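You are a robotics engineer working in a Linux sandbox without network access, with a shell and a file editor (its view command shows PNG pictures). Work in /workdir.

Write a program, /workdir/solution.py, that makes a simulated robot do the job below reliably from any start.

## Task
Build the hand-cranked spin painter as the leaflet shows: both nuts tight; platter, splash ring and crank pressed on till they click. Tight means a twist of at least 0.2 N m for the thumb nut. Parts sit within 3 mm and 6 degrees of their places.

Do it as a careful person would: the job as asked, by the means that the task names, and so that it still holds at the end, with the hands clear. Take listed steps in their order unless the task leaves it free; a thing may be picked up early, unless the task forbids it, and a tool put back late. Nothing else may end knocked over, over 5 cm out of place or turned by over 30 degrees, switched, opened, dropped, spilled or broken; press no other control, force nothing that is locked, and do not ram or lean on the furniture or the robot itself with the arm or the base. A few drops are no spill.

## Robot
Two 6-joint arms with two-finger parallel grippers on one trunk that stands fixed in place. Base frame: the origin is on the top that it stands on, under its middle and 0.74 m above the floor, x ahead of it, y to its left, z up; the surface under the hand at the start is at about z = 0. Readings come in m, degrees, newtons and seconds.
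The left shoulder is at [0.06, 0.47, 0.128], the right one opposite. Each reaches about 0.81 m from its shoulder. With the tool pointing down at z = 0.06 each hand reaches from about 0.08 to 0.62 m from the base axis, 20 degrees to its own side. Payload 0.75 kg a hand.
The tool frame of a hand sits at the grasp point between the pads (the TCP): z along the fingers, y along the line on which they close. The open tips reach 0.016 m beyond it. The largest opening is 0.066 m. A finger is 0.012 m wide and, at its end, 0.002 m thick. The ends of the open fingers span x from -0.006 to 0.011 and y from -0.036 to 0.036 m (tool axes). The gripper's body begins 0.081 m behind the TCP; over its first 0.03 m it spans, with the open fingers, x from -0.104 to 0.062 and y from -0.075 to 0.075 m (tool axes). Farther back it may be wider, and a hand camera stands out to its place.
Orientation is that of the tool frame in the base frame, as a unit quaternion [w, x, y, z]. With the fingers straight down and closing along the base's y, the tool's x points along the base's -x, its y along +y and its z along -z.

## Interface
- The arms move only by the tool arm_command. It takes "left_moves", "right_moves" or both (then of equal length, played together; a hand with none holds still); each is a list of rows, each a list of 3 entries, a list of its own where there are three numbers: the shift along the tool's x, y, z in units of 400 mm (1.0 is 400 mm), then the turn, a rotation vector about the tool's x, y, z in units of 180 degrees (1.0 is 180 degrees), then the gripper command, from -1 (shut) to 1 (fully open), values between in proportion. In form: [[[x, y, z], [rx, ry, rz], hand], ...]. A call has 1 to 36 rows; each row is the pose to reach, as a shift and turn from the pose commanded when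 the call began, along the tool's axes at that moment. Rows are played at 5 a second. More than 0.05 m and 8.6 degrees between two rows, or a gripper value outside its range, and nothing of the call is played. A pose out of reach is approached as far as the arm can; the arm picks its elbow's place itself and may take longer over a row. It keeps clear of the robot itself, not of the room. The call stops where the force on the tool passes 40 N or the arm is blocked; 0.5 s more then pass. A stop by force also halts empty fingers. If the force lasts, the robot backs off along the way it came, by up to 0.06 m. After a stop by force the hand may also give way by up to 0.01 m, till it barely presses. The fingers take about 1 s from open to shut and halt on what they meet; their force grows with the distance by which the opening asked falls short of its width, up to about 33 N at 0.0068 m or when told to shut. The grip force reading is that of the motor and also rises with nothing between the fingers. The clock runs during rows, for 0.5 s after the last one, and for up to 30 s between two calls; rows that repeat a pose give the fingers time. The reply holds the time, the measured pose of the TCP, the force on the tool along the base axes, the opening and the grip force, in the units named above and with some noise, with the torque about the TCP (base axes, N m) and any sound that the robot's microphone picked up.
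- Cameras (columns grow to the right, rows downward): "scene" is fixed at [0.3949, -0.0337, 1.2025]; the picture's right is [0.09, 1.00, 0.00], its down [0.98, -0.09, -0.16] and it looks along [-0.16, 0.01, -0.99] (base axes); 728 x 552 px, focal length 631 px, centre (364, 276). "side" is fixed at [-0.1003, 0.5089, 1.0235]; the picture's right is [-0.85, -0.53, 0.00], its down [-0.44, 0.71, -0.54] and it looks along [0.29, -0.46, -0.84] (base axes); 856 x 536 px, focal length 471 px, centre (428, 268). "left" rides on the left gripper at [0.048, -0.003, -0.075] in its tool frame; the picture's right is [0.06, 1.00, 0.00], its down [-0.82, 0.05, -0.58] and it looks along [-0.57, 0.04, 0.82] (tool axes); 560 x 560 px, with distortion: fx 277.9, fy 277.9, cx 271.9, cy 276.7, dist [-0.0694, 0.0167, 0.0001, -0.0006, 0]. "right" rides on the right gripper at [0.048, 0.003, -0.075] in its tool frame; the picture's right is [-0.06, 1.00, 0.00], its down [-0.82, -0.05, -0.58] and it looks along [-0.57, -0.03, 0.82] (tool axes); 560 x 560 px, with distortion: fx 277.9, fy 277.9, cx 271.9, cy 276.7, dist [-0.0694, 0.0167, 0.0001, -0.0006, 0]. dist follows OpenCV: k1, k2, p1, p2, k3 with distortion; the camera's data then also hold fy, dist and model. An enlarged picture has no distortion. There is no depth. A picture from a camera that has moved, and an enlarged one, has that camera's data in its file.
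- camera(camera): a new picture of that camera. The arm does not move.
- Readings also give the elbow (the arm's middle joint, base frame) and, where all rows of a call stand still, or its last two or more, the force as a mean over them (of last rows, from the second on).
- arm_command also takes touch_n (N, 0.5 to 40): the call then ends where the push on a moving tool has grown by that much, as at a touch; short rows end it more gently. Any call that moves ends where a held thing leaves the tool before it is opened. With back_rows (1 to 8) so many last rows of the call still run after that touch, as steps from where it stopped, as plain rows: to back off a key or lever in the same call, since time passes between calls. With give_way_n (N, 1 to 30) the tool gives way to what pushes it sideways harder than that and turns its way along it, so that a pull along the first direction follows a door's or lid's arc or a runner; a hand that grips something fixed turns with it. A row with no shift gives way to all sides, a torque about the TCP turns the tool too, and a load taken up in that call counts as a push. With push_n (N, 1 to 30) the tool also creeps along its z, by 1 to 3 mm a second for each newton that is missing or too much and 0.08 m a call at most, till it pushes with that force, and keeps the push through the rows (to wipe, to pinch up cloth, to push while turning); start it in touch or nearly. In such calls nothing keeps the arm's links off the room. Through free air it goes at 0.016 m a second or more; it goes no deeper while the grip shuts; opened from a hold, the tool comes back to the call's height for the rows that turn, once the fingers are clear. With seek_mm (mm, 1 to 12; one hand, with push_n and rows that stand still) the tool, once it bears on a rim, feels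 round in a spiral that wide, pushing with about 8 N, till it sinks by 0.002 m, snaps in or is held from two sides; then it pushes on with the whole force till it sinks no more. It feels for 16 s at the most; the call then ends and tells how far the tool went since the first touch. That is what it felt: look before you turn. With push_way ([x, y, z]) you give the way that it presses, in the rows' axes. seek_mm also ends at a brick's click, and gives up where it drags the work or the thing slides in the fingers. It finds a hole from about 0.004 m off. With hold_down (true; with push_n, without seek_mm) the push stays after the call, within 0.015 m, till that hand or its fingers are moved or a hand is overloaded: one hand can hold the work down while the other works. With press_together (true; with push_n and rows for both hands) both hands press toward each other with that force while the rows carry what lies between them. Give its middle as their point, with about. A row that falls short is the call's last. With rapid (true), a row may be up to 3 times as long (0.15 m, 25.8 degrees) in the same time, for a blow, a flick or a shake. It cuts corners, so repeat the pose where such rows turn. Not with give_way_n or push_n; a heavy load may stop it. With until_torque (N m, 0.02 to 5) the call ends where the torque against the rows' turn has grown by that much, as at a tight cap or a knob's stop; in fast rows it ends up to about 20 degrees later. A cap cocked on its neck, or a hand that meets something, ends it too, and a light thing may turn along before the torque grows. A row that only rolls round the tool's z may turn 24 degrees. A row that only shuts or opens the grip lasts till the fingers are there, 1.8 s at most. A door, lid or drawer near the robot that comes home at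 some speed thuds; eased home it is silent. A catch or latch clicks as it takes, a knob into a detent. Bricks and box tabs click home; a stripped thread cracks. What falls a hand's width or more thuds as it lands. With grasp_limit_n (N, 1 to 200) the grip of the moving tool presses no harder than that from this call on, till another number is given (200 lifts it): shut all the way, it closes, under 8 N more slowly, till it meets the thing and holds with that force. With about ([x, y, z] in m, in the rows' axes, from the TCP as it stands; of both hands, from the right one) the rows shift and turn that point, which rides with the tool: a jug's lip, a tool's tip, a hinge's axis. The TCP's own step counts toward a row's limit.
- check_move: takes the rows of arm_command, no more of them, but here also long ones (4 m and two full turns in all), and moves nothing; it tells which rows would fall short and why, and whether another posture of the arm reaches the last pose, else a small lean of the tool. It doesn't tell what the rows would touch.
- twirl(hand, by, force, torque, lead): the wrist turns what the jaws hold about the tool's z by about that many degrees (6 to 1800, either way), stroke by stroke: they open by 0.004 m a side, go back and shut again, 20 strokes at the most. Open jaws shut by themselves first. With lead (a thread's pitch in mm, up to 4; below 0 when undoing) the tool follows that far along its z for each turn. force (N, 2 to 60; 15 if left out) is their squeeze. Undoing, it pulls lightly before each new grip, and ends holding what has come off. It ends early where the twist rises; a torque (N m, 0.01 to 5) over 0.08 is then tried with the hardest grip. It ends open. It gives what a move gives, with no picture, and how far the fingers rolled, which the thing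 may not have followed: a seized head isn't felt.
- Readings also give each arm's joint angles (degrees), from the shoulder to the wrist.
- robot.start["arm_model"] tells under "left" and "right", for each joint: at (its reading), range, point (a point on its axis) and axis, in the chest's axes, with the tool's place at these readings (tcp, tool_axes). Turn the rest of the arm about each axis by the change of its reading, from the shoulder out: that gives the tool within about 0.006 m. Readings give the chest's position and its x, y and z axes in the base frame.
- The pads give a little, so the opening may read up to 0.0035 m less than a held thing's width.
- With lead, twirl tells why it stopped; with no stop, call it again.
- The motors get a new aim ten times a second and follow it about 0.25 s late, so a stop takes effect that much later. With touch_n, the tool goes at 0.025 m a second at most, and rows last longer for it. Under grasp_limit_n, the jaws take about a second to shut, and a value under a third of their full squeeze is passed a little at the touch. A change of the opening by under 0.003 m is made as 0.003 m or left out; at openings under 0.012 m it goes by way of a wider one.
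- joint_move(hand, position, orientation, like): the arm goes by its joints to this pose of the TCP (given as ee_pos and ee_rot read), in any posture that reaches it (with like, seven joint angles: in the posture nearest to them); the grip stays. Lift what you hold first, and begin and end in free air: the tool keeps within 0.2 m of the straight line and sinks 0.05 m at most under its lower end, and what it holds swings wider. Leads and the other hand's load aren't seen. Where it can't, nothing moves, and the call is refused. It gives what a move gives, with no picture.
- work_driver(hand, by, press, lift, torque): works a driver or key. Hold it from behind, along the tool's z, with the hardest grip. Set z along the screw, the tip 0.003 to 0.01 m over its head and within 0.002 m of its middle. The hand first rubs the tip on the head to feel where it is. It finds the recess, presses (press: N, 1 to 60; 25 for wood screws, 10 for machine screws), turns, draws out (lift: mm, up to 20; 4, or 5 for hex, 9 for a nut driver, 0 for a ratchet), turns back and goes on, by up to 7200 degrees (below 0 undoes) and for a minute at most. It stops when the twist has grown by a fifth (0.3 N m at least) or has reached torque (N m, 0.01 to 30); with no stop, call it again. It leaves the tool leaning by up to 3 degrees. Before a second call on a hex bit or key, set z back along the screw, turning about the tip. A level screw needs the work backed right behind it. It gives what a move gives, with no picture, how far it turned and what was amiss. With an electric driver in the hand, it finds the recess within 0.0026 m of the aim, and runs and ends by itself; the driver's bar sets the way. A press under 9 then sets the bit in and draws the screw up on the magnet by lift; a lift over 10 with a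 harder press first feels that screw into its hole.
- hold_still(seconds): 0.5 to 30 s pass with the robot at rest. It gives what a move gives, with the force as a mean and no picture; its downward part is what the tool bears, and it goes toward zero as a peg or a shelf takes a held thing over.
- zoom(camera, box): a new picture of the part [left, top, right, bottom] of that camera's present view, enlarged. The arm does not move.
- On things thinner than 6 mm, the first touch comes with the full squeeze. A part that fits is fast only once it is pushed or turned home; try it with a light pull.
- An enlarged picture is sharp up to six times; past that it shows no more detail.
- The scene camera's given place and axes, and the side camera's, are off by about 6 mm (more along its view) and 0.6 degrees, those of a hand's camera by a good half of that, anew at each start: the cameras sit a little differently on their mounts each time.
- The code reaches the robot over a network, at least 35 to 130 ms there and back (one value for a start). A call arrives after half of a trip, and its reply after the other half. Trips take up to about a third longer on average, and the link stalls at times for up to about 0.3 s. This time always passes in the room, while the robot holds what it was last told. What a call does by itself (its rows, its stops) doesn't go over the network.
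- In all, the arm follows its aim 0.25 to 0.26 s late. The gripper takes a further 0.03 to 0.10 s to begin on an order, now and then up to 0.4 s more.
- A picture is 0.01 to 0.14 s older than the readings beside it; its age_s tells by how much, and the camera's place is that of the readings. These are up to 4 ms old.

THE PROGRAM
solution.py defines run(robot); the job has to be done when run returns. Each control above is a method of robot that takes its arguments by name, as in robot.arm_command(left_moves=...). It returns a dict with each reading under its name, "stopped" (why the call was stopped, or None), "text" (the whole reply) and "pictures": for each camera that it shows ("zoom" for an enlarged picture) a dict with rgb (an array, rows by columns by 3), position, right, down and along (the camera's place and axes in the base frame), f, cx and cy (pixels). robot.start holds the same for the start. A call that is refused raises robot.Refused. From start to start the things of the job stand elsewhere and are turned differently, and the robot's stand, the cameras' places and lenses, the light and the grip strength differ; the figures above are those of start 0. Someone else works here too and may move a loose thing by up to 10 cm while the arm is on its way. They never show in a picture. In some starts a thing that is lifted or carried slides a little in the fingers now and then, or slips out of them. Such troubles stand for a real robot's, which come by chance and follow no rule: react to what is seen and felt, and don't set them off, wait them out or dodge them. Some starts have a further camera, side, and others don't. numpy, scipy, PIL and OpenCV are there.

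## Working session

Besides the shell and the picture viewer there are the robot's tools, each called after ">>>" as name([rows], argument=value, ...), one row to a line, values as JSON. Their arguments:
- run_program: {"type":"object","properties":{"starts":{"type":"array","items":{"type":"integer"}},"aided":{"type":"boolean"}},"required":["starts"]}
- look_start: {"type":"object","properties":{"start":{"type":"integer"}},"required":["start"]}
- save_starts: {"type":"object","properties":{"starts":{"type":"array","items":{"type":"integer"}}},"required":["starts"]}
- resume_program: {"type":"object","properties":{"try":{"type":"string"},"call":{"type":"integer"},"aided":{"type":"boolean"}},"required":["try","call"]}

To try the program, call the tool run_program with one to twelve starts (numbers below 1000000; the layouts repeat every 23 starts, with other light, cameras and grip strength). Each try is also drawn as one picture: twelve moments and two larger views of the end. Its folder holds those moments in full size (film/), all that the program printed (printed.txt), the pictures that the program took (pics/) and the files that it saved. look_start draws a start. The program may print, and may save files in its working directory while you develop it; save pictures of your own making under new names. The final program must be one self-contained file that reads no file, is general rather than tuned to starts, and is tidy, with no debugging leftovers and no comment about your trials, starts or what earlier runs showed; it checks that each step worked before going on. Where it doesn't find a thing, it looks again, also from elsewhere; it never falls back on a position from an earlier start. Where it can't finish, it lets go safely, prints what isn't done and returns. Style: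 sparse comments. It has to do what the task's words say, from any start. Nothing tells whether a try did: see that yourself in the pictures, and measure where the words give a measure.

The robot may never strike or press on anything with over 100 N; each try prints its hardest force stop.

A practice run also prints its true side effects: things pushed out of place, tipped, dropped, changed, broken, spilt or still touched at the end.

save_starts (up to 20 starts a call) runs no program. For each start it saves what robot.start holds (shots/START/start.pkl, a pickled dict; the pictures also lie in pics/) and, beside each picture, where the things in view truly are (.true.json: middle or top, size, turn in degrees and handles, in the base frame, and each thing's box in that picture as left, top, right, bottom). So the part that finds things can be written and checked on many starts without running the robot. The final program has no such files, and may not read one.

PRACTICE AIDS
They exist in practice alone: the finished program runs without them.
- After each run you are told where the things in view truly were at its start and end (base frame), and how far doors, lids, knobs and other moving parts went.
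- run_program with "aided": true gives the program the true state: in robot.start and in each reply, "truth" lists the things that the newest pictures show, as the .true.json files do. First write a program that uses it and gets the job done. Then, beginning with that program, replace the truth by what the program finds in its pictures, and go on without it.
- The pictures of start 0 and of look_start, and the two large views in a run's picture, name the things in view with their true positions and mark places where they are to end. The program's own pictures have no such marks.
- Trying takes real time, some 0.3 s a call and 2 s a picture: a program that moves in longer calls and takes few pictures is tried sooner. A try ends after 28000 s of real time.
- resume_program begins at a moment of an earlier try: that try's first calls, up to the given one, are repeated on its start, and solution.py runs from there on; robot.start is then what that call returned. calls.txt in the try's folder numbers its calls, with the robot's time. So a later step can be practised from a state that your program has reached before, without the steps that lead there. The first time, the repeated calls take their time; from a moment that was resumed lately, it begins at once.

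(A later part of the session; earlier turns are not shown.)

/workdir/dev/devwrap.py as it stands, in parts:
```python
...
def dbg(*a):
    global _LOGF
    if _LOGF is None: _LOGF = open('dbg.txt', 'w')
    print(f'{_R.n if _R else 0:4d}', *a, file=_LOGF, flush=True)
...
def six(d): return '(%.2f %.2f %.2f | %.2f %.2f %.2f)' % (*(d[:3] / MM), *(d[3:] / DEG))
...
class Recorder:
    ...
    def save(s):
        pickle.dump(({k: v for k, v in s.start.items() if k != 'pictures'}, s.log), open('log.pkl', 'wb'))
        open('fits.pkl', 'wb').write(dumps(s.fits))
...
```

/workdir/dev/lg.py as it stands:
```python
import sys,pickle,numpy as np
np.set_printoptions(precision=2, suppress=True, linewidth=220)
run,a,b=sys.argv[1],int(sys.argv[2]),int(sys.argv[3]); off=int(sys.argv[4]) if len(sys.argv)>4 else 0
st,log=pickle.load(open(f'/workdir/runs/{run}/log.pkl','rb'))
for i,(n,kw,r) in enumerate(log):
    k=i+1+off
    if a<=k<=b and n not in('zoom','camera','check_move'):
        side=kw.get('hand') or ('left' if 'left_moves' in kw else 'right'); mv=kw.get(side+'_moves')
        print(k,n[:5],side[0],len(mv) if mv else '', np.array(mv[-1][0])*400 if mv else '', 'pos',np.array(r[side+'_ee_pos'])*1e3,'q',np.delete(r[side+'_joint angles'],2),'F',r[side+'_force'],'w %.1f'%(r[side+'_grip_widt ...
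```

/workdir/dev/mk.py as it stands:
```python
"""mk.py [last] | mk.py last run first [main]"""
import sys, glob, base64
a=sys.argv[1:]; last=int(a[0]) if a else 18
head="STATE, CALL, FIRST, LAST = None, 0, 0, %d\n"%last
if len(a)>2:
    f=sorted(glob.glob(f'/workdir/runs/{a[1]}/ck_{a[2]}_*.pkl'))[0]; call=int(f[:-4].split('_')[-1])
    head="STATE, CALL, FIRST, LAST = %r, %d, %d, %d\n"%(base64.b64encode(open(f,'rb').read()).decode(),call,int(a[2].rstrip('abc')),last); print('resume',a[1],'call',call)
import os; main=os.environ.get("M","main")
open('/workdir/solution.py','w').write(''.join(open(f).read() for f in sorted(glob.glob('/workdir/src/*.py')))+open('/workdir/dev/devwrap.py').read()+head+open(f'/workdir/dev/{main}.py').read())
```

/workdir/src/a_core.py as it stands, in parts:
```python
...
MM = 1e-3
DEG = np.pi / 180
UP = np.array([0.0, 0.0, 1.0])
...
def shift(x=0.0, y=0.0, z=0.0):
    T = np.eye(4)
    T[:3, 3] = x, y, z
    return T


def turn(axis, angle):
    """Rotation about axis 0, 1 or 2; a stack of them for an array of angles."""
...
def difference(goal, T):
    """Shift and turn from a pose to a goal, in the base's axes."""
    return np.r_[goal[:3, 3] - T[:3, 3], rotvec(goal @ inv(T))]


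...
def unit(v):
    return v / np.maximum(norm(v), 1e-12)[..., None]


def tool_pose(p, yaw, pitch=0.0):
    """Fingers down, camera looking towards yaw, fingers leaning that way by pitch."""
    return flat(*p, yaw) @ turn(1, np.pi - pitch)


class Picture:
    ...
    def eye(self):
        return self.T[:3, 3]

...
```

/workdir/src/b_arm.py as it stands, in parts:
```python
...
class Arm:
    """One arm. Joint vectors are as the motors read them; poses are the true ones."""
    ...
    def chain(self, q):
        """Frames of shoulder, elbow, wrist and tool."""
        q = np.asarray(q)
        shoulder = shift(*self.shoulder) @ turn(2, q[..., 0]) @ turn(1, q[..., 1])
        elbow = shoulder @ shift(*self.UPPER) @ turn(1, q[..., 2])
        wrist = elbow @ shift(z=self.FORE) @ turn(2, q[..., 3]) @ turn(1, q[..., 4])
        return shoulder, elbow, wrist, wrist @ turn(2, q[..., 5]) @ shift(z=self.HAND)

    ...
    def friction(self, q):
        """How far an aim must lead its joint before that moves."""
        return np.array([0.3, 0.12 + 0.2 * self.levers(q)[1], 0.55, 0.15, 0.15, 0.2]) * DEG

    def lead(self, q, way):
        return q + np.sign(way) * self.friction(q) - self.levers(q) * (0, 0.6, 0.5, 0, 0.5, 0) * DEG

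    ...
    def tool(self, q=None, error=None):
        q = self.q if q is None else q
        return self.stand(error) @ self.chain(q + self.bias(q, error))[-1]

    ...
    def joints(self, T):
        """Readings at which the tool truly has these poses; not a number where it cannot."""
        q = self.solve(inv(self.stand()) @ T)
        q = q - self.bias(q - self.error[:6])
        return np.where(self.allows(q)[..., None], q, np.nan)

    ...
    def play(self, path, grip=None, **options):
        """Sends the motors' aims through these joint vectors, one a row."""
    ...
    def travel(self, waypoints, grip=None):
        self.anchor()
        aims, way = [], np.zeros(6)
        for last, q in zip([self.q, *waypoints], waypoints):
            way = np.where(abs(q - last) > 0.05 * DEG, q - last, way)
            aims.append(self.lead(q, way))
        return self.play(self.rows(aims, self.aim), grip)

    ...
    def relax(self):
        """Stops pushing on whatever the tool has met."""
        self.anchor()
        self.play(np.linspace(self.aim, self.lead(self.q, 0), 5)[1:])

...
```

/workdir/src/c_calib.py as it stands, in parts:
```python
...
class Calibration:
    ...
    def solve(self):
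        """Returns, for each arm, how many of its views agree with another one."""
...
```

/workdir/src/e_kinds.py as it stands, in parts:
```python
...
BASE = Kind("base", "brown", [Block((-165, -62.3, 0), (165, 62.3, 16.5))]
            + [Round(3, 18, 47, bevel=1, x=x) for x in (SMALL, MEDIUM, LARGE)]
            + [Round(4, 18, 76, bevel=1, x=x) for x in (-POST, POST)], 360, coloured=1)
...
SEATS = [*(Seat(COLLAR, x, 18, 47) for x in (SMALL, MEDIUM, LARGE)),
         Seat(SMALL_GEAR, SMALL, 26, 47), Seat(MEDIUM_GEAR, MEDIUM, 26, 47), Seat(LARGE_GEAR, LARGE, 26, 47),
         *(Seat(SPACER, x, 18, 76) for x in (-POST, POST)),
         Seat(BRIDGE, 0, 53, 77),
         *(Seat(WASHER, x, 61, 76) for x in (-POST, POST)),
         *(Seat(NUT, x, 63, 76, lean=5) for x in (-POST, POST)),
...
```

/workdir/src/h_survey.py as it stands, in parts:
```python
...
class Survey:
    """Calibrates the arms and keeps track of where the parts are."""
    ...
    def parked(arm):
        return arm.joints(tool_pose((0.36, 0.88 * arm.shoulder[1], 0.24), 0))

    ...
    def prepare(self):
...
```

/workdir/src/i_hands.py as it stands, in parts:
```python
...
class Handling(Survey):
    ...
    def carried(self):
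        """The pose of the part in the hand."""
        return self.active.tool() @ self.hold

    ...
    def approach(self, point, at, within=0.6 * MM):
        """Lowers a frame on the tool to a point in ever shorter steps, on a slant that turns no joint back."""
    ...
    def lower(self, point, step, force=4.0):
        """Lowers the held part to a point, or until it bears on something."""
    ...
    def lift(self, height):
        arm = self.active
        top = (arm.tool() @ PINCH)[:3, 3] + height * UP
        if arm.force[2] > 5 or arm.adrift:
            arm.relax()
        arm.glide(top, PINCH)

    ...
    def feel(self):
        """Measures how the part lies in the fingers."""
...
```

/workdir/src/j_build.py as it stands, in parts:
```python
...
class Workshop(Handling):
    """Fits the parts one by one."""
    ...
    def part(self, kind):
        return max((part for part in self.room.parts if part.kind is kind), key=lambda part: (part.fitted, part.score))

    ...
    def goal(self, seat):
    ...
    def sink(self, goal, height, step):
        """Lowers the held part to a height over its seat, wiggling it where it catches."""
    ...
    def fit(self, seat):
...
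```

```bash
cd /workdir/dev; cat > x5.py <<'EOF'

def run(robot):
    robot = Recorder(robot); t = time.time(); k = -1
    try:
        ws = Workshop(robot); ws.prepare(); ws.part(BASE).fitted = True
        count = [0]
        def insert(seat, goal):
            arm = ws.active; o = unit((goal[:3, 3] - arm.shoulder) * (1, 1, 0)); tt = np.cross(UP, o)
            a = count[0] * 1.57; count[0] += 1
            off = 2.2 * MM * (np.cos(a) * o + np.sin(a) * tt)
            ws.approach(goal[:3, 3] + off + (seat.depth + 2 * MM) * UP, ws.hold)
            ws.lower(goal[:3, 3] + off + (seat.depth - 4 * MM) * UP, 2 * MM, 1.5)
            dbg('SEEK from', six(difference(ws.carried, goal)), 'depth', seat.depth, 'off', off / MM, arm.force); t0 = robot.t
            way = arm.chain(arm.aim)[-1][:3, :3].T @ (inv(arm.tool() @ inv(arm.chain(arm.q)[-1]))[:3, :3] @ -UP)
            r = arm.play([arm.aim] * 2, push_n=3 if count[0] % 2 else 5, seek_mm=4, push_way=way.tolist())
            arm.adrift = True
            dbg('SEEK to', six(difference(ws.carried, goal)), arm.force, 'took', robot.t - t0)
            ws.feel(); arm.relax()
            dbg('SEEK felt', six(difference(ws.carried, goal)), arm.force)
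            if ws.carried[2, 3] - goal[2, 3] > seat.depth - 3 * MM: 
                ws.lift(8 * MM); Workshop.insert(ws, seat, goal)
            else: ws.sink(goal, MM, 5 * MM)
        ws.insert = insert
        for k in (0, 1, 2, 6, 7):
            dbg('==== seat', k); ws.fit(SEATS[k])
    except Exception:
        dbg(traceback.format_exc()); print(k, traceback.format_exc()[-80:])
    finally:
        robot.save()
EOF
M=x5 python mk.py
```

```text
(no output)
```

>>> run_program(starts=[0,6])

```text
start 0: the program ran to its end; ended at 167 s after 126 calls; force stops 0; side effects: spin collar0 is still touched; picture: runs/030_start0/film.png
truly, at the start (base frame, m): spinner base middle [0.251, 0.03, 0.038], turned -91.0 degrees; axle collar middle [0.311, -0.302, 0.004], turned -151.0 degrees; axle collar middle [0.07, -0.038, 0.004], turned 64.0 degrees; axle collar middle [0.166, -0.306, 0.004], turned 166.0 degrees; large gear middle [0.402, -0.424, 0.026], turned -46.0 degrees; medium gear middle [0.0, -0.155, 0.013], turned 2.0 degrees; small gear middle [0.18, -0.247, 0.03], turned 178.0 degrees; bridge plate middle [0.36, 0.02, 0.02], turned -90.0 degrees; long spacer middle [0.109, -0.153, 0.018], turned 59.0 degrees; washer middle [0.425, -0.066, 0.014], turned -85.0 degrees; long spacer middle [0.285, -0.439, 0.018], turned 59.0 degrees; washer middle [0.43, -0.118, 0.014], turned -85.0 degrees; splash tub middle [0.283, 0.274, 0.028], turned -90.0 degrees; small blank canvas middle [0.057, 0.279, 0.009], turned -160.0 degrees; thumb nut middle [0.426, -0.181, 0.007], turned 162.0 degrees; thumb nut middle [0.438, 0.118, 0.007], turned 62.0 degrees
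truly, at the end (base frame, m): spinner base middle [0.251, 0.029, 0.038], turned -91.0 degrees; axle collar middle [0.252, 0.09, 0.048], turned -109.0 degrees; axle collar middle [0.07, -0.038, 0.004], turned 64.0 degrees; axle collar middle [0.166, -0.306, 0.004], turned 166.0 degrees; large gear middle [0.402, -0.424, 0.026], turned -46.0 degrees; medium gear middle [0.0, -0.155, 0.013], turned 2.0 degrees; small gear middle [0.18, -0.247, 0.03], turned 178.0 degrees; bridge plate middle [0.36, 0.02, 0.02], turned -90.0 degrees; long spacer middle [0.109, -0.153, 0.018], turned 59.0 degrees; washer middle [0.425, -0.066, 0.014], turned -85.0 degrees; long spacer middle [0.285, -0.439, 0.018], turned 59.0 degrees; washer middle [0.43, -0.118, 0.014], turned -85.0 degrees; splash tub middle [0.283, 0.274, 0.028], turned -90.0 degrees; small blank canvas middle [0.057, 0.279, 0.009], turned -160.0 degrees; thumb nut middle [0.426, -0.181, 0.007], turned 162.0 degrees; thumb nut middle [0.438, 0.118, 0.007], turned 62.0 degrees
0 nd.name} does not go down")
<run_path>.Failed: the axle collar does not go down

start 6: the program ran to its end; ended at 259 s after 226 calls; force stops 0; side effects: none; picture: runs/030_start6/film.png
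truly, at the start (base frame, m): spinner base middle [0.282, 0.009, 0.038], turned -92.0 degrees; axle collar middle [0.039, -0.33, 0.004], turned 96.0 degrees; axle collar middle [0.273, -0.247, 0.004], turned 27.0 degrees; axle collar middle [0.521, -0.466, 0.004], turned -157.0 degrees; large gear middle [0.587, -0.304, 0.026], turned 134.0 degrees; medium gear middle [0.404, -0.393, 0.013], turned 0.0 degrees; small gear middle [0.178, -0.202, 0.03], turned -93.0 degrees; bridge plate middle [0.418, 0.033, 0.02], turned -90.0 degrees; long spacer middle [0.318, -0.224, 0.018], turned -164.0 degrees; washer middle [0.488, -0.113, 0.014], turned -79.0 degrees; long spacer middle [0.309, -0.298, 0.018], turned -129.0 degrees; washer middle [0.498, -0.164, 0.014], turned -79.0 degrees; splash tub middle [0.212, 0.284, 0.028], turned -107.0 degrees; small blank canvas middle [0.343, 0.493, 0.009], turned -29.0 degrees; thumb nut middle [0.106, 0.05, 0.007], turned -9.0 degrees; thumb nut middle [0.5, 0.121, 0.007], turned 31.0 degrees
truly, at the end (base frame, m): spinner base middle [0.281, 0.007, 0.038], turned -91.0 degrees; axle collar middle [0.279, -0.06, 0.022], turned 46.0 degrees; axle collar middle [0.281, 0.02, 0.022], turned 52.0 degrees; axle collar middle [0.283, 0.066, 0.022], turned -84.0 degrees; large gear middle [0.587, -0.304, 0.026], turned 134.0 degrees; medium gear middle [0.404, -0.393, 0.013], turned 0.0 degrees; small gear middle [0.178, -0.202, 0.03], turned -93.0 degrees; bridge plate middle [0.418, 0.033, 0.02], turned -90.0 degrees; long spacer middle [0.367, -0.199, 0.018], turned -164.0 degrees; washer middle [0.488, -0.113, 0.014], turned -79.0 degrees; long spacer middle [0.309, -0.298, 0.018], turned -129.0 degrees; washer middle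 [0.498, -0.164, 0.014], turned -79.0 degrees; splash tub middle [0.212, 0.284, 0.028], turned -107.0 degrees; small blank canvas middle [0.343, 0.493, 0.009], turned -29.0 degrees; thumb nut middle [0.106, 0.05, 0.007], turned -9.0 degrees; thumb nut middle [0.5, 0.121, 0.007], turned 31.0 degrees
6 d been seen")
<run_path>.Failed: the long spacer was not where it had been seen
```

```bash
cd /workdir/dev; for s in 0 6; do grep -h 'SEEK\|====\|arm_command\]\|sunk\|Error\|Failed\|fit .* track' /workdir/runs/030_start$s/dbg.txt | cut -c1-330; done
```

```text
  84 ==== seat 0
  86       fit 1 track pic 47 (0.03 0.25 0.00 | 0.00 0.00 0.03) 0.72
 110 SEEK from (0.78 2.81 29.20 | 0.07 0.01 0.36) depth 0.029 off [0.71 2.08 0.  ] [3.7 9.3 3.7]
 111    [arm_command] the right tool went since the first touch: [0.0, -0.001, -0.0043] | stopped in row 2 (right hand): it sank and bears again, or is held from two sides; the commanded pose is now the measured one
 111 SEEK to (0.91 1.94 24.77 | 0.27 -0.30 -0.05) [1.04 1.05 5.12] took 10.199999999999989
 114 SEEK felt (1.34 3.67 20.62 | -24.20 7.63 0.10) [1.2 2.9 0.8]
 117 sunk 1.0 (1.24 1.70 22.21 | -22.73 6.75 -0.00) 25.2 [ 3.6 13.1  4.9]
 120 sunk 1.0 (0.17 -1.15 25.45 | -23.40 6.40 -0.25) 28.5 [ 1.6  6.  10.9]
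 123 sunk 1.0 (0.06 -1.56 26.35 | -23.72 6.74 -0.26) 29.5 [ -4.3 -14.9  13.8]
 126 sunk 1.0 (-0.03 -1.94 26.12 | -23.37 6.46 -0.49) 29.2 [ 0.5 -1.2 16. ]
    dbg('==== seat', k); ws.fit(SEATS[k])
    raise Failed(f"the {self.held.kind.name} does not go down")
<run_path>.Failed: the axle collar does not go down
 121 ==== seat 0
 123       fit 1 track pic 79 (-0.88 0.34 0.00 | 0.00 0.00 -0.09) 0.74
 145 SEEK from (0.81 2.58 29.66 | -0.79 0.52 0.34) depth 0.029 off [0.83 2.04 0.  ] [4.6 9.9 3.3]
 146    [arm_command] the right tool went since the first touch: [-0.002, -0.0038, -0.0292] | stopped in row 2 (right hand): it sank and bears again, or is held from two sides; the commanded pose is now the measured one
 146 SEEK to (-0.74 0.19 0.45 | 1.09 -0.28 0.31) [1.74 3.96 4.11] took 7.899999999999977
 149 SEEK felt (-0.96 -0.47 0.81 | 0.14 -0.18 0.28) [0.5 1.5 1. ]
 150 sunk 1.0 (-0.96 -0.50 0.82 | -0.04 -0.13 0.28) -0.2 [0.5 1.5 1. ]
 153       fit 8 track pic 86 (-0.25 -0.43 0.00 | 0.00 0.00 0.00) 0.70
 154 ==== seat 1
 156       fit 10 track pic 88 (0.44 -0.03 0.00 | 0.00 0.00 0.08) 0.70
 183 SEEK from (-1.75 1.57 29.34 | -0.09 -0.16 0.52) depth 0.029 off [-2.01  0.89  0.  ] [ 4.4 10.6  2.5]
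 184    [arm_command] the right tool went since the first touch: [-0.0003, -0.0035, -0.0294] | stopped in row 2 (right hand): it sank and bears again, or is held from two sides; the commanded pose is now the measured one
 184 SEEK to (-2.08 -1.47 -0.04 | 1.36 -0.79 0.48) [2.2  4.51 4.94] took 6.799999999999983
 187 SEEK felt (-2.28 -2.01 0.62 | 0.22 -0.26 0.47) [-0.7 -1.3 -1.4]
 188 sunk 1.0 (-2.30 -2.04 0.67 | 0.16 -0.14 0.47) -0.3 [-0.7 -1.3 -1.4]
 191       fit 21 track pic 95 (-1.18 -1.82 0.00 | 0.00 0.00 0.02) 0.70
 192 ==== seat 2
 194       fit 23 track pic 97 (-0.19 -0.21 0.00 | 0.00 0.00 0.05) 0.71
 215 SEEK from (-1.30 -2.56 29.04 | 0.09 -0.14 -0.39) depth 0.029 off [-1.02 -1.95  0.  ] [3.5 7.8 5.8]
 216    [arm_command] the right tool went since the first touch: [0.0011, 0.0032, -0.0289] | stopped in row 2 (right hand): it sank and bears again, or is held from two sides; the commanded pose is now the measured one
 216 SEEK to (-0.08 0.60 -0.01 | 0.33 -0.24 -0.24) [-0.54 -0.03  3.9 ] took 9.900000000000006
 219 SEEK felt (-0.05 0.37 0.41 | 0.50 -1.76 0.19) [ 1.   2.5 -0.3]
 220 sunk 1.0 (0.16 0.32 0.43 | 0.05 -3.53 0.81) 0.0 [ 1.   2.5 -0.3]
 223       fit 33 track pic 104 (0.25 0.45 0.00 | 0.00 0.00 -0.02) 0.69
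 224 ==== seat 6
    dbg('==== seat', k); ws.fit(SEATS[k])
    raise Failed(f"the {kind.name} was not where it had been seen")
<run_path>.Failed: the long spacer was not where it had been seen
```

```bash
cd /workdir/dev; cat > x4.py <<'EOF'

def run(robot):
    robot = Recorder(robot); out = []; rng = np.random.default_rng(2)
    try:
        arm = Arm(robot, "left")
        for p0, pitch in (((0.30, 0.22, 0.15), 0), ((0.38, 0.05, 0.15), 12)):
            p0 = np.array(p0); o = unit((p0 - arm.shoulder) * (1, 1, 0)); t = np.cross(UP, o); R = np.array([o, t, UP])
            arm.travel([arm.joints(tool_pose(p0, np.arctan2(o[1], o[0]), pitch * DEG) @ turn(2, 0.7))], 0.0)
            def pos(): return R @ (np.array(arm.reply['left_ee_pos']) - p0) / MM
            e = np.eye(6) * DEG
            shakes = dict(a=[e[5]], b=[2 * e[5], -2 * e[5], e[5]], c=[(e[3] + e[4]) * v for v in (0.7, -0.55, 0.4, -0.3, 0.2)], d=[(e[3] + e[4]) * v for v in (0.5, -0.4, 0.3, -0.25, 0.2, -0.15, 0.1)], e=[(e[3] + e[4]) * v for v in (0.6, 0.6, -0.4, -0.4, 0.2, 0.2)], f=[0.5 * e[5], -0.5 * e[5]] * 2)
            for name, shake in shakes.items():
                q0 = arm.aim.copy(); res = []
                for k in range(12):
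                    d = rng.uniform(-0.25, 0.25, 2) * (k < 11); q = q0 + d @ e[3:5]
                    arm.play([q + s for s in shake] + [q])
                    res.append(pos() - R @ (arm.chain(q)[-1] - arm.chain(q0)[-1])[:3, 3] / MM)
                res = np.array(res[1:]); dbg(name, 'sd of steps', np.diff(res, axis=0).std(0) / 1.41, 'sd', res.std(0))
            for rep in range(3):
                arm.travel([arm.joints(tool_pose(p0, np.arctan2(o[1], o[0]), pitch * DEG) @ turn(2, 0.7))], 0.0)
                arm.play([arm.aim + 0.8 * e[1]] * 2)
                arm.play([arm.aim + s for s in shakes['c']] + [arm.aim])
                a, q0, rows = pos(), arm.aim.copy(), []
                for k in range(6):
                    arm.play([arm.aim + 0.22 * e[1]])
                    rows.append(pos() - a - R @ (arm.chain(arm.aim)[-1] - arm.chain(q0)[-1])[:3, 3] / MM)
                dbg('J2 only: rad', np.array(rows)[:, 0], 'tan', np.array(rows)[:, 1], 'z', np.array(rows)[:, 2])
    except Exception:
        dbg(traceback.format_exc()); print(traceback.format_exc()[-300:])
    finally:
        robot.save()
EOF
M=x4 python mk.py
```

```text
(no output)
```

>>> run_program(starts=[0,6])

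```text
start 0: the program ran to its end; ended at 293 s after 201 calls; force stops 0; side effects: none; picture: runs/031_start0/film.png
truly, at the start (base frame, m): spinner base middle [0.251, 0.03, 0.038], turned -91.0 degrees; axle collar middle [0.311, -0.302, 0.004], turned -151.0 degrees; axle collar middle [0.07, -0.038, 0.004], turned 64.0 degrees; axle collar middle [0.166, -0.306, 0.004], turned 166.0 degrees; large gear middle [0.402, -0.424, 0.026], turned -46.0 degrees; medium gear middle [0.0, -0.155, 0.013], turned 2.0 degrees; small gear middle [0.18, -0.247, 0.03], turned 178.0 degrees; bridge plate middle [0.36, 0.02, 0.02], turned -90.0 degrees; long spacer middle [0.109, -0.153, 0.018], turned 59.0 degrees; washer middle [0.425, -0.066, 0.014], turned -85.0 degrees; long spacer middle [0.285, -0.439, 0.018], turned 59.0 degrees; washer middle [0.43, -0.118, 0.014], turned -85.0 degrees; splash tub middle [0.283, 0.274, 0.028], turned -90.0 degrees; small blank canvas middle [0.057, 0.279, 0.009], turned -160.0 degrees; thumb nut middle [0.426, -0.181, 0.007], turned 162.0 degrees; thumb nut middle [0.438, 0.118, 0.007], turned 62.0 degrees
truly, at the end (base frame, m): spinner base middle [0.251, 0.03, 0.038], turned -91.0 degrees; axle collar middle [0.311, -0.302, 0.004], turned -151.0 degrees; axle collar middle [0.07, -0.038, 0.004], turned 64.0 degrees; axle collar middle [0.166, -0.306, 0.004], turned 166.0 degrees; large gear middle [0.402, -0.424, 0.026], turned -46.0 degrees; medium gear middle [0.0, -0.155, 0.013], turned 2.0 degrees; small gear middle [0.18, -0.247, 0.03], turned 178.0 degrees; bridge plate middle [0.36, 0.02, 0.02], turned -90.0 degrees; long spacer middle [0.109, -0.153, 0.018], turned 59.0 degrees;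 washer middle [0.425, -0.066, 0.014], turned -85.0 degrees; long spacer middle [0.285, -0.439, 0.018], turned 59.0 degrees; washer middle [0.43, -0.118, 0.014], turned -85.0 degrees; splash tub middle [0.283, 0.274, 0.028], turned -90.0 degrees; small blank canvas middle [0.057, 0.279, 0.009], turned -160.0 degrees; thumb nut middle [0.426, -0.181, 0.007], turned 162.0 degrees; thumb nut middle [0.438, 0.118, 0.007], turned 62.0 degrees

start 6: the program ran to its end; ended at 305 s after 201 calls; force stops 0; side effects: none; picture: runs/031_start6/film.png
truly, at the start (base frame, m): spinner base middle [0.282, 0.009, 0.038], turned -92.0 degrees; axle collar middle [0.039, -0.33, 0.004], turned 96.0 degrees; axle collar middle [0.273, -0.247, 0.004], turned 27.0 degrees; axle collar middle [0.521, -0.466, 0.004], turned -157.0 degrees; large gear middle [0.587, -0.304, 0.026], turned 134.0 degrees; medium gear middle [0.404, -0.393, 0.013], turned 0.0 degrees; small gear middle [0.178, -0.202, 0.03], turned -93.0 degrees; bridge plate middle [0.418, 0.033, 0.02], turned -90.0 degrees; long spacer middle [0.318, -0.224, 0.018], turned -164.0 degrees; washer middle [0.488, -0.113, 0.014], turned -79.0 degrees; long spacer middle [0.309, -0.298, 0.018], turned -129.0 degrees; washer middle [0.498, -0.164, 0.014], turned -79.0 degrees; splash tub middle [0.212, 0.284, 0.028], turned -107.0 degrees; small blank canvas middle [0.343, 0.493, 0.009], turned -29.0 degrees; thumb nut middle [0.106, 0.05, 0.007], turned -9.0 degrees; thumb nut middle [0.5, 0.121, 0.007], turned 31.0 degrees
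truly, at the end (base frame, m): spinner base middle [0.282, 0.009, 0.038], turned -92.0 degrees; axle collar middle [0.039, -0.33, 0.004], turned 96.0 degrees; axle collar middle [0.273, -0.247, 0.004], turned 27.0 degrees; axle collar middle [0.521, -0.466, 0.004], turned -157.0 degrees; large gear middle [0.587, -0.304, 0.026], turned 134.0 degrees; medium gear middle [0.404, -0.393, 0.013], turned 0.0 degrees; small gear middle [0.178, -0.202, 0.03], turned -93.0 degrees; bridge plate middle [0.418, 0.033, 0.02], turned -90.0 degrees; long spacer middle [0.318, -0.224, 0.018], turned -164.0 degrees; washer middle [0.488, -0.113, 0.014], turned -79.0 degrees; long spacer middle [0.309, -0.298, 0.018], turned -129.0 degrees; washer middle [0.498, -0.164, 0.014], turned -79.0 degrees; splash tub middle [0.212, 0.284, 0.028], turned -107.0 degrees; small blank canvas middle [0.343, 0.493, 0.009], turned -29.0 degrees; thumb nut middle [0.106, 0.05, 0.007], turned -9.0 degrees; thumb nut middle [0.5, 0.121, 0.007], turned 31.0 degrees
```

```bash
cd /workdir/dev; cat /workdir/runs/031*/dbg.txt
```

```text
  14 a sd of steps [0.3  0.34 0.15] sd [0.68 0.43 0.24]
  26 b sd of steps [0.22 0.29 0.12] sd [0.26 0.29 0.1 ]
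  38 c sd of steps [0.64 0.38 0.08] sd [0.65 0.4  0.26]
  50 d sd of steps [0.25 0.43 0.08] sd [0.27 0.37 0.17]
  62 e sd of steps [0.37 0.23 0.08] sd [0.32 0.23 0.11]
  74 f sd of steps [0.24 0.28 0.05] sd [0.27 0.3  0.07]
  83 J2 only: rad [0.4  0.1  0.3  0.08 0.65 0.72] tan [0.08 0.   0.01 0.15 0.23 0.52] z [1.35 1.4  1.95 1.3  2.55 2.  ]
  92 J2 only: rad [-0.09 -0.8  -0.75 -0.82 -1.08 -1.38] tan [ 0.   -0.51  0.2  -0.08 -0.58  0.2 ] z [1.23 1.36 2.29 1.53 2.46 2.19]
 101 J2 only: rad [ 0.31 -0.5   0.25  0.16  0.35 -0.16] tan [0.15 0.13 0.01 0.15 0.16 0.15] z [1.25 1.2  1.34 0.49 1.54 1.19]
 114 a sd of steps [0.54 0.39 0.25] sd [0.6  0.39 0.29]
 126 b sd of steps [0.35 0.24 0.12] sd [0.42 0.27 0.34]
 138 c sd of steps [0.76 0.33 0.25] sd [0.74 0.32 0.25]
 150 d sd of steps [0.3  0.25 0.14] sd [0.48 0.33 0.24]
 162 e sd of steps [0.47 0.36 0.21] sd [0.48 0.4  0.3 ]
 174 f sd of steps [0.63 0.32 0.17] sd [0.69 0.49 0.23]
 183 J2 only: rad [ 0.17  1.3  -0.15 -0.32  0.3   0.  ] tan [ 0.04 -0.15 -0.12 -0.06  0.03  0.07] z [2.03 4.15 5.08 5.7  6.23 5.86]
 192 J2 only: rad [-0.06 -0.15 -0.03 -0.95 -0.42 -0.86] tan [-0.06 -0.34 -0.02 -0.91 -0.9  -1.02] z [ 2.14  4.19  6.24  7.98 10.13 10.98]
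 201 J2 only: rad [0.37 0.9  0.96 0.1  1.42 1.37] tan [ 0.14  0.15 -0.47 -0.01  0.18  0.54] z [2.33 4.45 6.38 4.9  7.33 8.56]
  14 a sd of steps [0.37 0.24 0.16] sd [0.48 0.26 0.3 ]
  26 b sd of steps [0.43 0.46 0.13] sd [0.49 0.43 0.3 ]
  38 c sd of steps [0.3 0.5 0.1] sd [0.35 0.48 0.3 ]
  50 d sd of steps [0.59 0.32 0.08] sd [0.48 0.33 0.08]
  62 e sd of steps [0.57 0.55 0.09] sd [0.63 0.62 0.13]
  74 f sd of steps [0.5  0.31 0.05] sd [0.46 0.52 0.11]
  83 J2 only: rad [0.05 1.17 1.02 1.22 0.3  0.87] tan [ 0.   -0.04 -0.54  0.03 -0.27 -0.18] z [1.45 2.71 1.86 1.91 0.57 1.02]
  92 J2 only: rad [ 0.62  0.76  1.1   0.32  0.26 -0.16] tan [ 0.01 -0.34 -0.47 -0.2  -0.48 -0.28] z [1.23 1.75 1.78 1.21 0.94 1.37]
 101 J2 only: rad [0.74 1.2  1.24 0.51 1.05 1.75] tan [0.02 0.03 0.32 0.23 0.32 0.4 ] z [1.45 2.7  2.66 2.71 2.16 3.91]
 114 a sd of steps [0.39 0.4  0.09] sd [0.78 0.3  0.24]
 126 b sd of steps [0.5  0.36 0.11] sd [0.5  0.35 0.16]
 138 c sd of steps [0.37 0.26 0.2 ] sd [0.46 0.3  0.23]
 150 d sd of steps [0.33 0.32 0.18] sd [0.44 0.43 0.2 ]
 162 e sd of steps [0.34 0.16 0.3 ] sd [0.38 0.15 0.32]
 174 f sd of steps [0.34 0.42 0.17] sd [0.48 0.37 0.38]
 183 J2 only: rad [-0.23  0.8   0.76  0.43  0.74  1.52] tan [-0.16 -0.15 -0.07  0.12  0.45  0.43] z [2.03 3.46 5.39 6.62 8.15 9.28]
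 192 J2 only: rad [0.46 0.37 0.55 0.51 0.58 0.92] tan [-0.2  -0.48 -0.59 -0.65 -0.91 -0.99] z [ 2.54  4.58  6.62  8.47 10.31 12.25]
 201 J2 only: rad [-0.11 -0.44 -0.82 -0.69  0.31  0.38] tan [ 0.    0.04  0.01 -0.04 -0.1  -0.08] z [ 2.03  4.06  5.99  7.92  8.85 10.58]
```

```bash
cd /workdir/dev; python lg.py 031_start6 174 201 | cut -c1-200; python lg.py 031_start6 74 92 | cut -c1-200
```

```text
174 arm_c l 5 [ 0.51  0.42 -0.  ] pos [395.3  61.2 150.9] q [ 50.8  26.7  67.7  -0.5  73.7 -40.1] F [0.1, 9.5, -0.1] w 33.1 
175 arm_c l 1 [ 2.62 -2.84 -3.96] pos [394.3  62.1 150.7] q [ 50.8  26.4  68.2  -0.5  73.3 -40. ] F [4.8, 1.7, 2.8] w 33.1 
176 arm_c l 2 [ 1.02 -0.83  7.27] pos [393.8  62.3 150.4] q [ 50.8  26.4  68.4  -0.4  73.3 -40. ] F [-0.4, 11.4, 2.6] w 33.1 
177 arm_c l 6 [0. 0. 0.] pos [392.8  62.5 149.9] q [ 50.8  26.3  68.5  -0.1  73.4 -40.1] F [-0.2, 10.2, 2.7] w 33.1 
178 arm_c l 1 [ 0.27 -0.22  2.  ] pos [392.6  62.5 149.9] q [ 50.8  26.3  68.5  -0.1  73.5 -40.1] F [1.7, 7.3, 3.4] w 33.1 
179 arm_c l 1 [ 0.27 -0.22  2.  ] pos [393.3  61.6 149.3] q [ 50.8  26.4  68.6  -0.1  73.  -40.1] F [0.5, 9.0, 3.9] w 33.1 
180 arm_c l 1 [ 0.27 -0.22  2.  ] pos [393.4  61.6 149.2] q [ 50.8  26.4  68.6  -0.1  73.  -40.1] F [-0.6, 11.4, 3.2] w 33.1 
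181 arm_c l 1 [ 0.27 -0.22  2.  ] pos [393.4  61.9 148.4] q [ 50.8  26.5  68.4  -0.1  73.2 -40.2] F [-4.9, 16.4, 3.0] w 33.1 
182 arm_c l 1 [ 0.27 -0.22  2.  ] pos [393.9  61.8 147.9] q [ 50.8  26.7  68.3  -0.2  73.3 -40.2] F [-2.1, 13.2, 5.3] w 33.1 
183 arm_c l 1 [ 0.27 -0.22  2.  ] pos [394.4  61.1 147. ] q [ 50.8  26.7  68.4  -0.1  72.9 -40.2] F [-1.2, 10.3, 5.1] w 33.1 
184 arm_c l 1 [ -5.55   4.58 -25.06] pos [393.7  63.5 147. ] q [ 50.8  26.8  68.1  -0.4  74.  -40.2] F [-1.7, 9.5, -5.2] w 33.1 
185 arm_c l 2 [ 1.04 -0.84  7.32] pos [393.8  63.3 147.2] q [ 50.8  26.8  68.1  -0.4  73.9 -40.2] F [-1.2, 11.1, -2.6] w 33.1 
186 arm_c l 6 [0. 0. 0.] pos [394.3  63.7 148. ] q [ 50.8  26.8  67.9  -0.7  74.2 -40.2] F [-5.3, 15.2, -5.9] w 33.1 
187 arm_c l 1 [ 0.28 -0.23  2.01] pos [394.5  63.1 148.5] q [ 50.8  26.8  67.9  -0.6  74.  -40.2] F [-4.0, 16.5, -3.9] w 33.1 
188 arm_c l 1 [ 0.28 -0.23  2.01] pos [394.3  62.9 148.5] q [ 50.8  26.8  67.8  -0.5  74.  -40.2] F [-1.4, 12.4, -2.1] w 33.1 
189 arm_c l 1 [ 0.28 -0.23  2.01] pos [394.4  62.6 148.5] q [ 50.8  26.9  67.8  -0.5  74.  -40.2] F [-2.9, 14.3, -1.4] w 33.1 
190 arm_c l 1 [ 0.28 -0.23  2.01] pos [394.4  62.5 148.3] q [ 50.8  26.9  67.8  -0.4  74.  -40.2] F [-2.3, 14.2, -0.8] w 33.1 
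191 arm_c l 1 [ 0.28 -0.23  2.01] pos [394.3  62.2 148.1] q [ 50.8  26.9  67.8  -0.3  73.9 -40.2] F [-5.5, 16.6, 0.8] w 33.1 
192 arm_c l 1 [ 0.28 -0.23  2.01] pos [394.5  61.8 148. ] q [ 50.8  27.   67.8  -0.3  73.8 -40.2] F [-4.1, 16.2, 1.2] w 33.1 
193 arm_c l 1 [  0.92  -0.81 -13.83] pos [393.8  62.3 147.8] q [ 50.8  26.8  68.1  -0.3  73.7 -40.2] F [5.9, 2.1, 0.7] w 33.1 
194 arm_c l 2 [ 1.02 -0.83  7.27] pos [393.7  62.3 147.5] q [ 50.8  26.6  68.4  -0.3  73.3 -40.1] F [2.1, 6.3, 2.3] w 33.1 
195 arm_c l 6 [-0.  0. -0.] pos [393.6  62.6 147.3] q [ 50.8  26.6  68.5  -0.3  73.4 -40.1] F [-0.2, 9.3, 0.9] w 33.1 
196 arm_c l 1 [ 0.27 -0.22  2.  ] pos [393.6  62.6 147.3] q [ 50.8  26.6  68.5  -0.4  73.4 -40.1] F [0.0, 9.7, 0.9] w 33.1 
197 arm_c l 1 [ 0.27 -0.22  2.  ] pos [393.5  62.8 147.3] q [ 50.8  26.6  68.5  -0.3  73.4 -40.1] F [-3.2, 13.8, 1.5] w 33.1 
198 arm_c l 1 [ 0.27 -0.22  2.  ] pos [393.3  63.  147.2] q [ 50.8  26.6  68.5  -0.3  73.5 -40.1] F [-1.7, 12.1, 1.1] w 33.1 
199 arm_c l 1 [ 0.27 -0.22  2.  ] pos [393.4  62.8 147.1] q [ 50.8  26.6  68.5  -0.3  73.5 -40.1] F [-2.1, 13.3, 3.9] w 33.1 
200 arm_c l 1 [ 0.27 -0.22  2.  ] pos [394.   61.9 146. ] q [ 50.8  26.8  68.4  -0.3  73.2 -40.1] F [-5.1, 16.2, 3.9] w 33.1 
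201 arm_c l 1 [ 0.27 -0.22  2.  ] pos [394.1  61.8 145.7] q [ 50.8  26.8  68.4  -0.3  73.2 -40.1] F [-0.8, 11.7, 5.7] w 33.1 
74 arm_c l 5 [ 1.09 -0.05 -0.  ] pos [299.2 224.4 150. ] q [ 45.9  -1.  106.4  -0.3  74.9 -40.1] F [-1.3, 0.8, -1.1] w 33.1 
75 arm_c l 1 [-6.98  0.43 -1.05] pos [299.3 220.1 149.9] q [ 46.3  -0.6 105.8  -0.1  74.8 -40.1] F [-3.4, 3.9, -1.1] w 33.1 
76 arm_c l 2 [-0.18  0.17  4.92] pos [299.2 218.9 145.3] q [ 46.3   0.2 105.8   0.1  74.6 -40.1] F [-2.8, 4.1, -1.1] w 33.1 
77 arm_c l 6 [-0.  0.  0.] pos [299.3 218.2 145.5] q [ 46.4   0.3 105.6   0.   74.7 -40.1] F [-2.5, 3.3, -1.2] w 33.1 
78 arm_c l 1 [-0.05  0.05  1.35] pos [299.4 218.1 145.6] q [ 46.5   0.3 105.6   0.   74.7 -40.1] F [-1.7, 3.4, -0.3] w 33.1 
79 arm_c l 1 [-0.05  0.05  1.35] pos [300.2 217.2 145.5] q [ 46.5   0.4 105.6   0.   74.4 -40.1] F [-1.1, 1.8, 1.3] w 33.1 
80 arm_c l 1 [-0.05  0.05  1.35] pos [299.8 216.9 143.3] q [ 46.4   0.7 105.6   0.1  74.4 -40.1] F [-1.9, 1.6, 0.0] w 33.1 
81 arm_c l 1 [-0.05  0.05  1.35] pos [300.4 217.1 142. ] q [ 46.4   0.9 105.6   0.   74.5 -40.1] F [-1.8, 1.5, -1.1] w 33.1 
82 arm_c l 1 [-0.05  0.05  1.35] pos [299.6 217.5 139.3] q [ 46.4   1.4 105.5   0.1  74.7 -40.1] F [-3.1, 4.1, -1.6] w 33.1 
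83 arm_c l 1 [-0.05  0.05  1.35] pos [300.1 217.1 138.4] q [ 46.4   1.6 105.5   0.1  74.6 -40.1] F [-2.1, 2.8, -1.2] w 33.1 
84 arm_c l 1 [  8.8   -1.4  -11.78] pos [299.5 220.3 147.1] q [ 46.3  -0.1 105.8  -0.2  74.8 -40.1] F [4.2, -4.9, 0.7] w 33.1 
85 arm_c l 2 [-0.23  0.18  4.83] pos [299.5 221.5 146.8] q [ 46.3  -0.2 105.9  -0.4  74.9 -40.1] F [1.7, -1.8, 1.3] w 33.1 
86 arm_c l 6 [ 0. -0.  0.] pos [299.4 223.1 146.6] q [ 46.1  -0.2 106.   -0.4  75.1 -40. ] F [-1.0, 0.6, 0.2] w 33.1 
87 arm_c l 1 [-0.07  0.05  1.33] pos [299.9 222.6 146.5] q [ 46.1  -0.2 106.   -0.4  74.9 -40. ] F [0.9, -0.6, 1.7] w 33.1 
88 arm_c l 1 [-0.07  0.05  1.33] pos [299.8 222.2 145.7] q [ 46.1   0.  106.   -0.3  74.8 -40. ] F [-0.5, -0.8, 1.9] w 33.1 
89 arm_c l 1 [-0.07  0.05  1.33] pos [300.  221.8 144.4] q [ 46.1   0.1 106.1  -0.3  74.6 -40. ] F [-0.5, -0.1, 1.1] w 33.1 
90 arm_c l 1 [-0.07  0.05  1.33] pos [299.7 222.5 142.5] q [ 46.1   0.4 106.1  -0.3  74.8 -40. ] F [-0.1, -0.4, 2.1] w 33.1 
91 arm_c l 1 [-0.07  0.05  1.33] pos [299.5 222.3 140.9] q [ 46.1   0.7 106.2  -0.3  74.8 -40. ] F [-0.3, 0.3, 0.6] w 33.1 
92 arm_c l 1 [-0.07  0.05  1.33] pos [299.4 222.7 140. ] q [ 46.1   0.8 106.2  -0.3  74.9 -40. ] F [-0.5, 1.1, 2.5] w 33.1 
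```

```bash
cd /workdir/dev; cat > x4.py <<'EOF'

def run(robot):
    robot = Recorder(robot); out = []; rng = np.random.default_rng(2)
    try:
        arm = Arm(robot, "left"); other = Arm(robot, "right"); other.travel([Survey.parked(other)])
        for p0, pitch in (((0.30, 0.22, 0.15), 0), ((0.36, 0.03, 0.15), 12)):
            p0 = np.array(p0); o = unit((p0 - arm.shoulder) * (1, 1, 0)); t = np.cross(UP, o); R = np.array([o, t, UP])
            arm.travel([arm.joints(tool_pose(p0, np.arctan2(o[1], o[0]), pitch * DEG) @ turn(2, 0.7))], 0.0)
            def pos(): return R @ (np.array(arm.reply['left_ee_pos']) - p0) / MM
            band = arm.friction(arm.q); band[3:] = np.array([0.3, 0.3, 0.3]) * DEG
            arm.play([arm.lead(arm.q, 0)])
            A0 = arm.chain(arm.aim)[-1]
            sg = np.array([1, 1, -1, 1, 1, 1])
            pats = {}
            for amp in (1.6, 2.4):
                pats['p2 %.1f' % amp] = [amp * band * sg * (-1) ** i * min(1, (14 - i) / 10) for i in range(12)]
                pats['p4 %.1f' % amp] = [amp * band * sg * (1, 1, -1, -1)[i % 4] * min(1, (18 - i) / 14) for i in range(16)]
            pats['p2 3.5'] = [3.5 * band * sg * (-1) ** i * min(1, (13 - i) / 12) for i in range(12)]
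            pats['none'] = []
            for name, pat in pats.items():
                res = []; ds = []
                for k in range(11):
                    d = rng.uniform(-2.5, 2.5, 3); q = arm.solve(shift(*(d * MM) @ R) @ A0)
                    arm.play([q + s for s in pat] + [q])
                    res.append(pos() - d); ds.append(d)
                res = np.array(res[1:]); mv = np.diff(ds, axis=0)
                peaks = []
                for n in (5, 6) if name[:2] == 'p2' else (6, 8):
                    if pat: arm.play([q + s for s in pat[:n]] + [q]); peaks.append(pos() - d)
                dbg(name, 'mean', res.mean(0), 'sd', res.std(0), 'lag', -((res - res.mean(0)) * mv).sum(0) / (mv ** 2).sum(0), 'swing', (peaks[0] - peaks[1]) / 2 if peaks else '')
    except Exception:
        dbg(traceback.format_exc()); print(traceback.format_exc()[-300:])
    finally:
        robot.save()
EOF
M=x4 python mk.py
```

```text
(no output)
```

>>> run_program(starts=[0,6])

```text
start 0: the program ran to its end; ended at 453 s after 159 calls; force stops 0; side effects: none; picture: runs/032_start0/film.png
truly, at the start (base frame, m): spinner base middle [0.251, 0.03, 0.038], turned -91.0 degrees; axle collar middle [0.311, -0.302, 0.004], turned -151.0 degrees; axle collar middle [0.07, -0.038, 0.004], turned 64.0 degrees; axle collar middle [0.166, -0.306, 0.004], turned 166.0 degrees; large gear middle [0.402, -0.424, 0.026], turned -46.0 degrees; medium gear middle [0.0, -0.155, 0.013], turned 2.0 degrees; small gear middle [0.18, -0.247, 0.03], turned 178.0 degrees; bridge plate middle [0.36, 0.02, 0.02], turned -90.0 degrees; long spacer middle [0.109, -0.153, 0.018], turned 59.0 degrees; washer middle [0.425, -0.066, 0.014], turned -85.0 degrees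; long spacer middle [0.285, -0.439, 0.018], turned 59.0 degrees; washer middle [0.43, -0.118, 0.014], turned -85.0 degrees; splash tub middle [0.283, 0.274, 0.028], turned -90.0 degrees; small blank canvas middle [0.057, 0.279, 0.009], turned -160.0 degrees; thumb nut middle [0.426, -0.181, 0.007], turned 162.0 degrees; thumb nut middle [0.438, 0.118, 0.007], turned 62.0 degrees
truly, at the end (base frame, m): spinner base middle [0.251, 0.03, 0.038], turned -91.0 degrees; axle collar middle [0.311, -0.302, 0.004], turned -151.0 degrees; axle collar middle [0.07, -0.038, 0.004], turned 64.0 degrees; axle collar middle [0.166, -0.306, 0.004], turned 166.0 degrees; large gear middle [0.402, -0.424, 0.026], turned -46.0 degrees; medium gear middle [0.0, -0.155, 0.013], turned 2.0 degrees; small gear middle [0.18, -0.247, 0.03], turned 178.0 degrees; bridge plate middle [0.36, 0.02, 0.02], turned -90.0 degrees; long spacer middle [0.109, -0.153, 0.018], turned 59.0 degrees; washer middle [0.425, -0.066, 0.014], turned -85.0 degrees; long spacer middle [0.285, -0.439, 0.018], turned 59.0 degrees; washer middle [0.43, -0.118, 0.014], turned -85.0 degrees; splash tub middle [0.283, 0.274, 0.028], turned -90.0 degrees; small blank canvas middle [0.057, 0.279, 0.009], turned -160.0 degrees; thumb nut middle [0.426, -0.181, 0.007], turned 162.0 degrees; thumb nut middle [0.438, 0.118, 0.007], turned 62.0 degrees

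start 6: the program ran to its end; ended at 463 s after 159 calls; force stops 0; side effects: none; picture: runs/032_start6/film.png
truly, at the start (base frame, m): spinner base middle [0.282, 0.009, 0.038], turned -92.0 degrees; axle collar middle [0.039, -0.33, 0.004], turned 96.0 degrees; axle collar middle [0.273, -0.247, 0.004], turned 27.0 degrees; axle collar middle [0.521, -0.466, 0.004], turned -157.0 degrees; large gear middle [0.587, -0.304, 0.026], turned 134.0 degrees; medium gear middle [0.404, -0.393, 0.013], turned 0.0 degrees; small gear middle [0.178, -0.202, 0.03], turned -93.0 degrees; bridge plate middle [0.418, 0.033, 0.02], turned -90.0 degrees; long spacer middle [0.318, -0.224, 0.018], turned -164.0 degrees; washer middle [0.488, -0.113, 0.014], turned -79.0 degrees; long spacer middle [0.309, -0.298, 0.018], turned -129.0 degrees; washer middle [0.498, -0.164, 0.014], turned -79.0 degrees; splash tub middle [0.212, 0.284, 0.028], turned -107.0 degrees; small blank canvas middle [0.343, 0.493, 0.009], turned -29.0 degrees; thumb nut middle [0.106, 0.05, 0.007], turned -9.0 degrees; thumb nut middle [0.5, 0.121, 0.007], turned 31.0 degrees
truly, at the end (base frame, m): spinner base middle [0.282, 0.009, 0.038], turned -92.0 degrees; axle collar middle [0.039, -0.33, 0.004], turned 96.0 degrees; axle collar middle [0.273, -0.247, 0.004], turned 27.0 degrees; axle collar middle [0.521, -0.466, 0.004], turned -157.0 degrees; large gear middle [0.587, -0.304, 0.026], turned 134.0 degrees; medium gear middle [0.404, -0.393, 0.013], turned 0.0 degrees; small gear middle [0.178, -0.202, 0.03], turned -93.0 degrees; bridge plate middle [0.418, 0.033, 0.02], turned -90.0 degrees; long spacer middle [0.318, -0.224, 0.018], turned -164.0 degrees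; washer middle [0.488, -0.113, 0.014], turned -79.0 degrees; long spacer middle [0.309, -0.298, 0.018], turned -129.0 degrees; washer middle [0.498, -0.164, 0.014], turned -79.0 degrees; splash tub middle [0.212, 0.284, 0.028], turned -107.0 degrees; small blank canvas middle [0.343, 0.493, 0.009], turned -29.0 degrees; thumb nut middle [0.106, 0.05, 0.007], turned -9.0 degrees; thumb nut middle [0.5, 0.121, 0.007], turned 31.0 degrees
```

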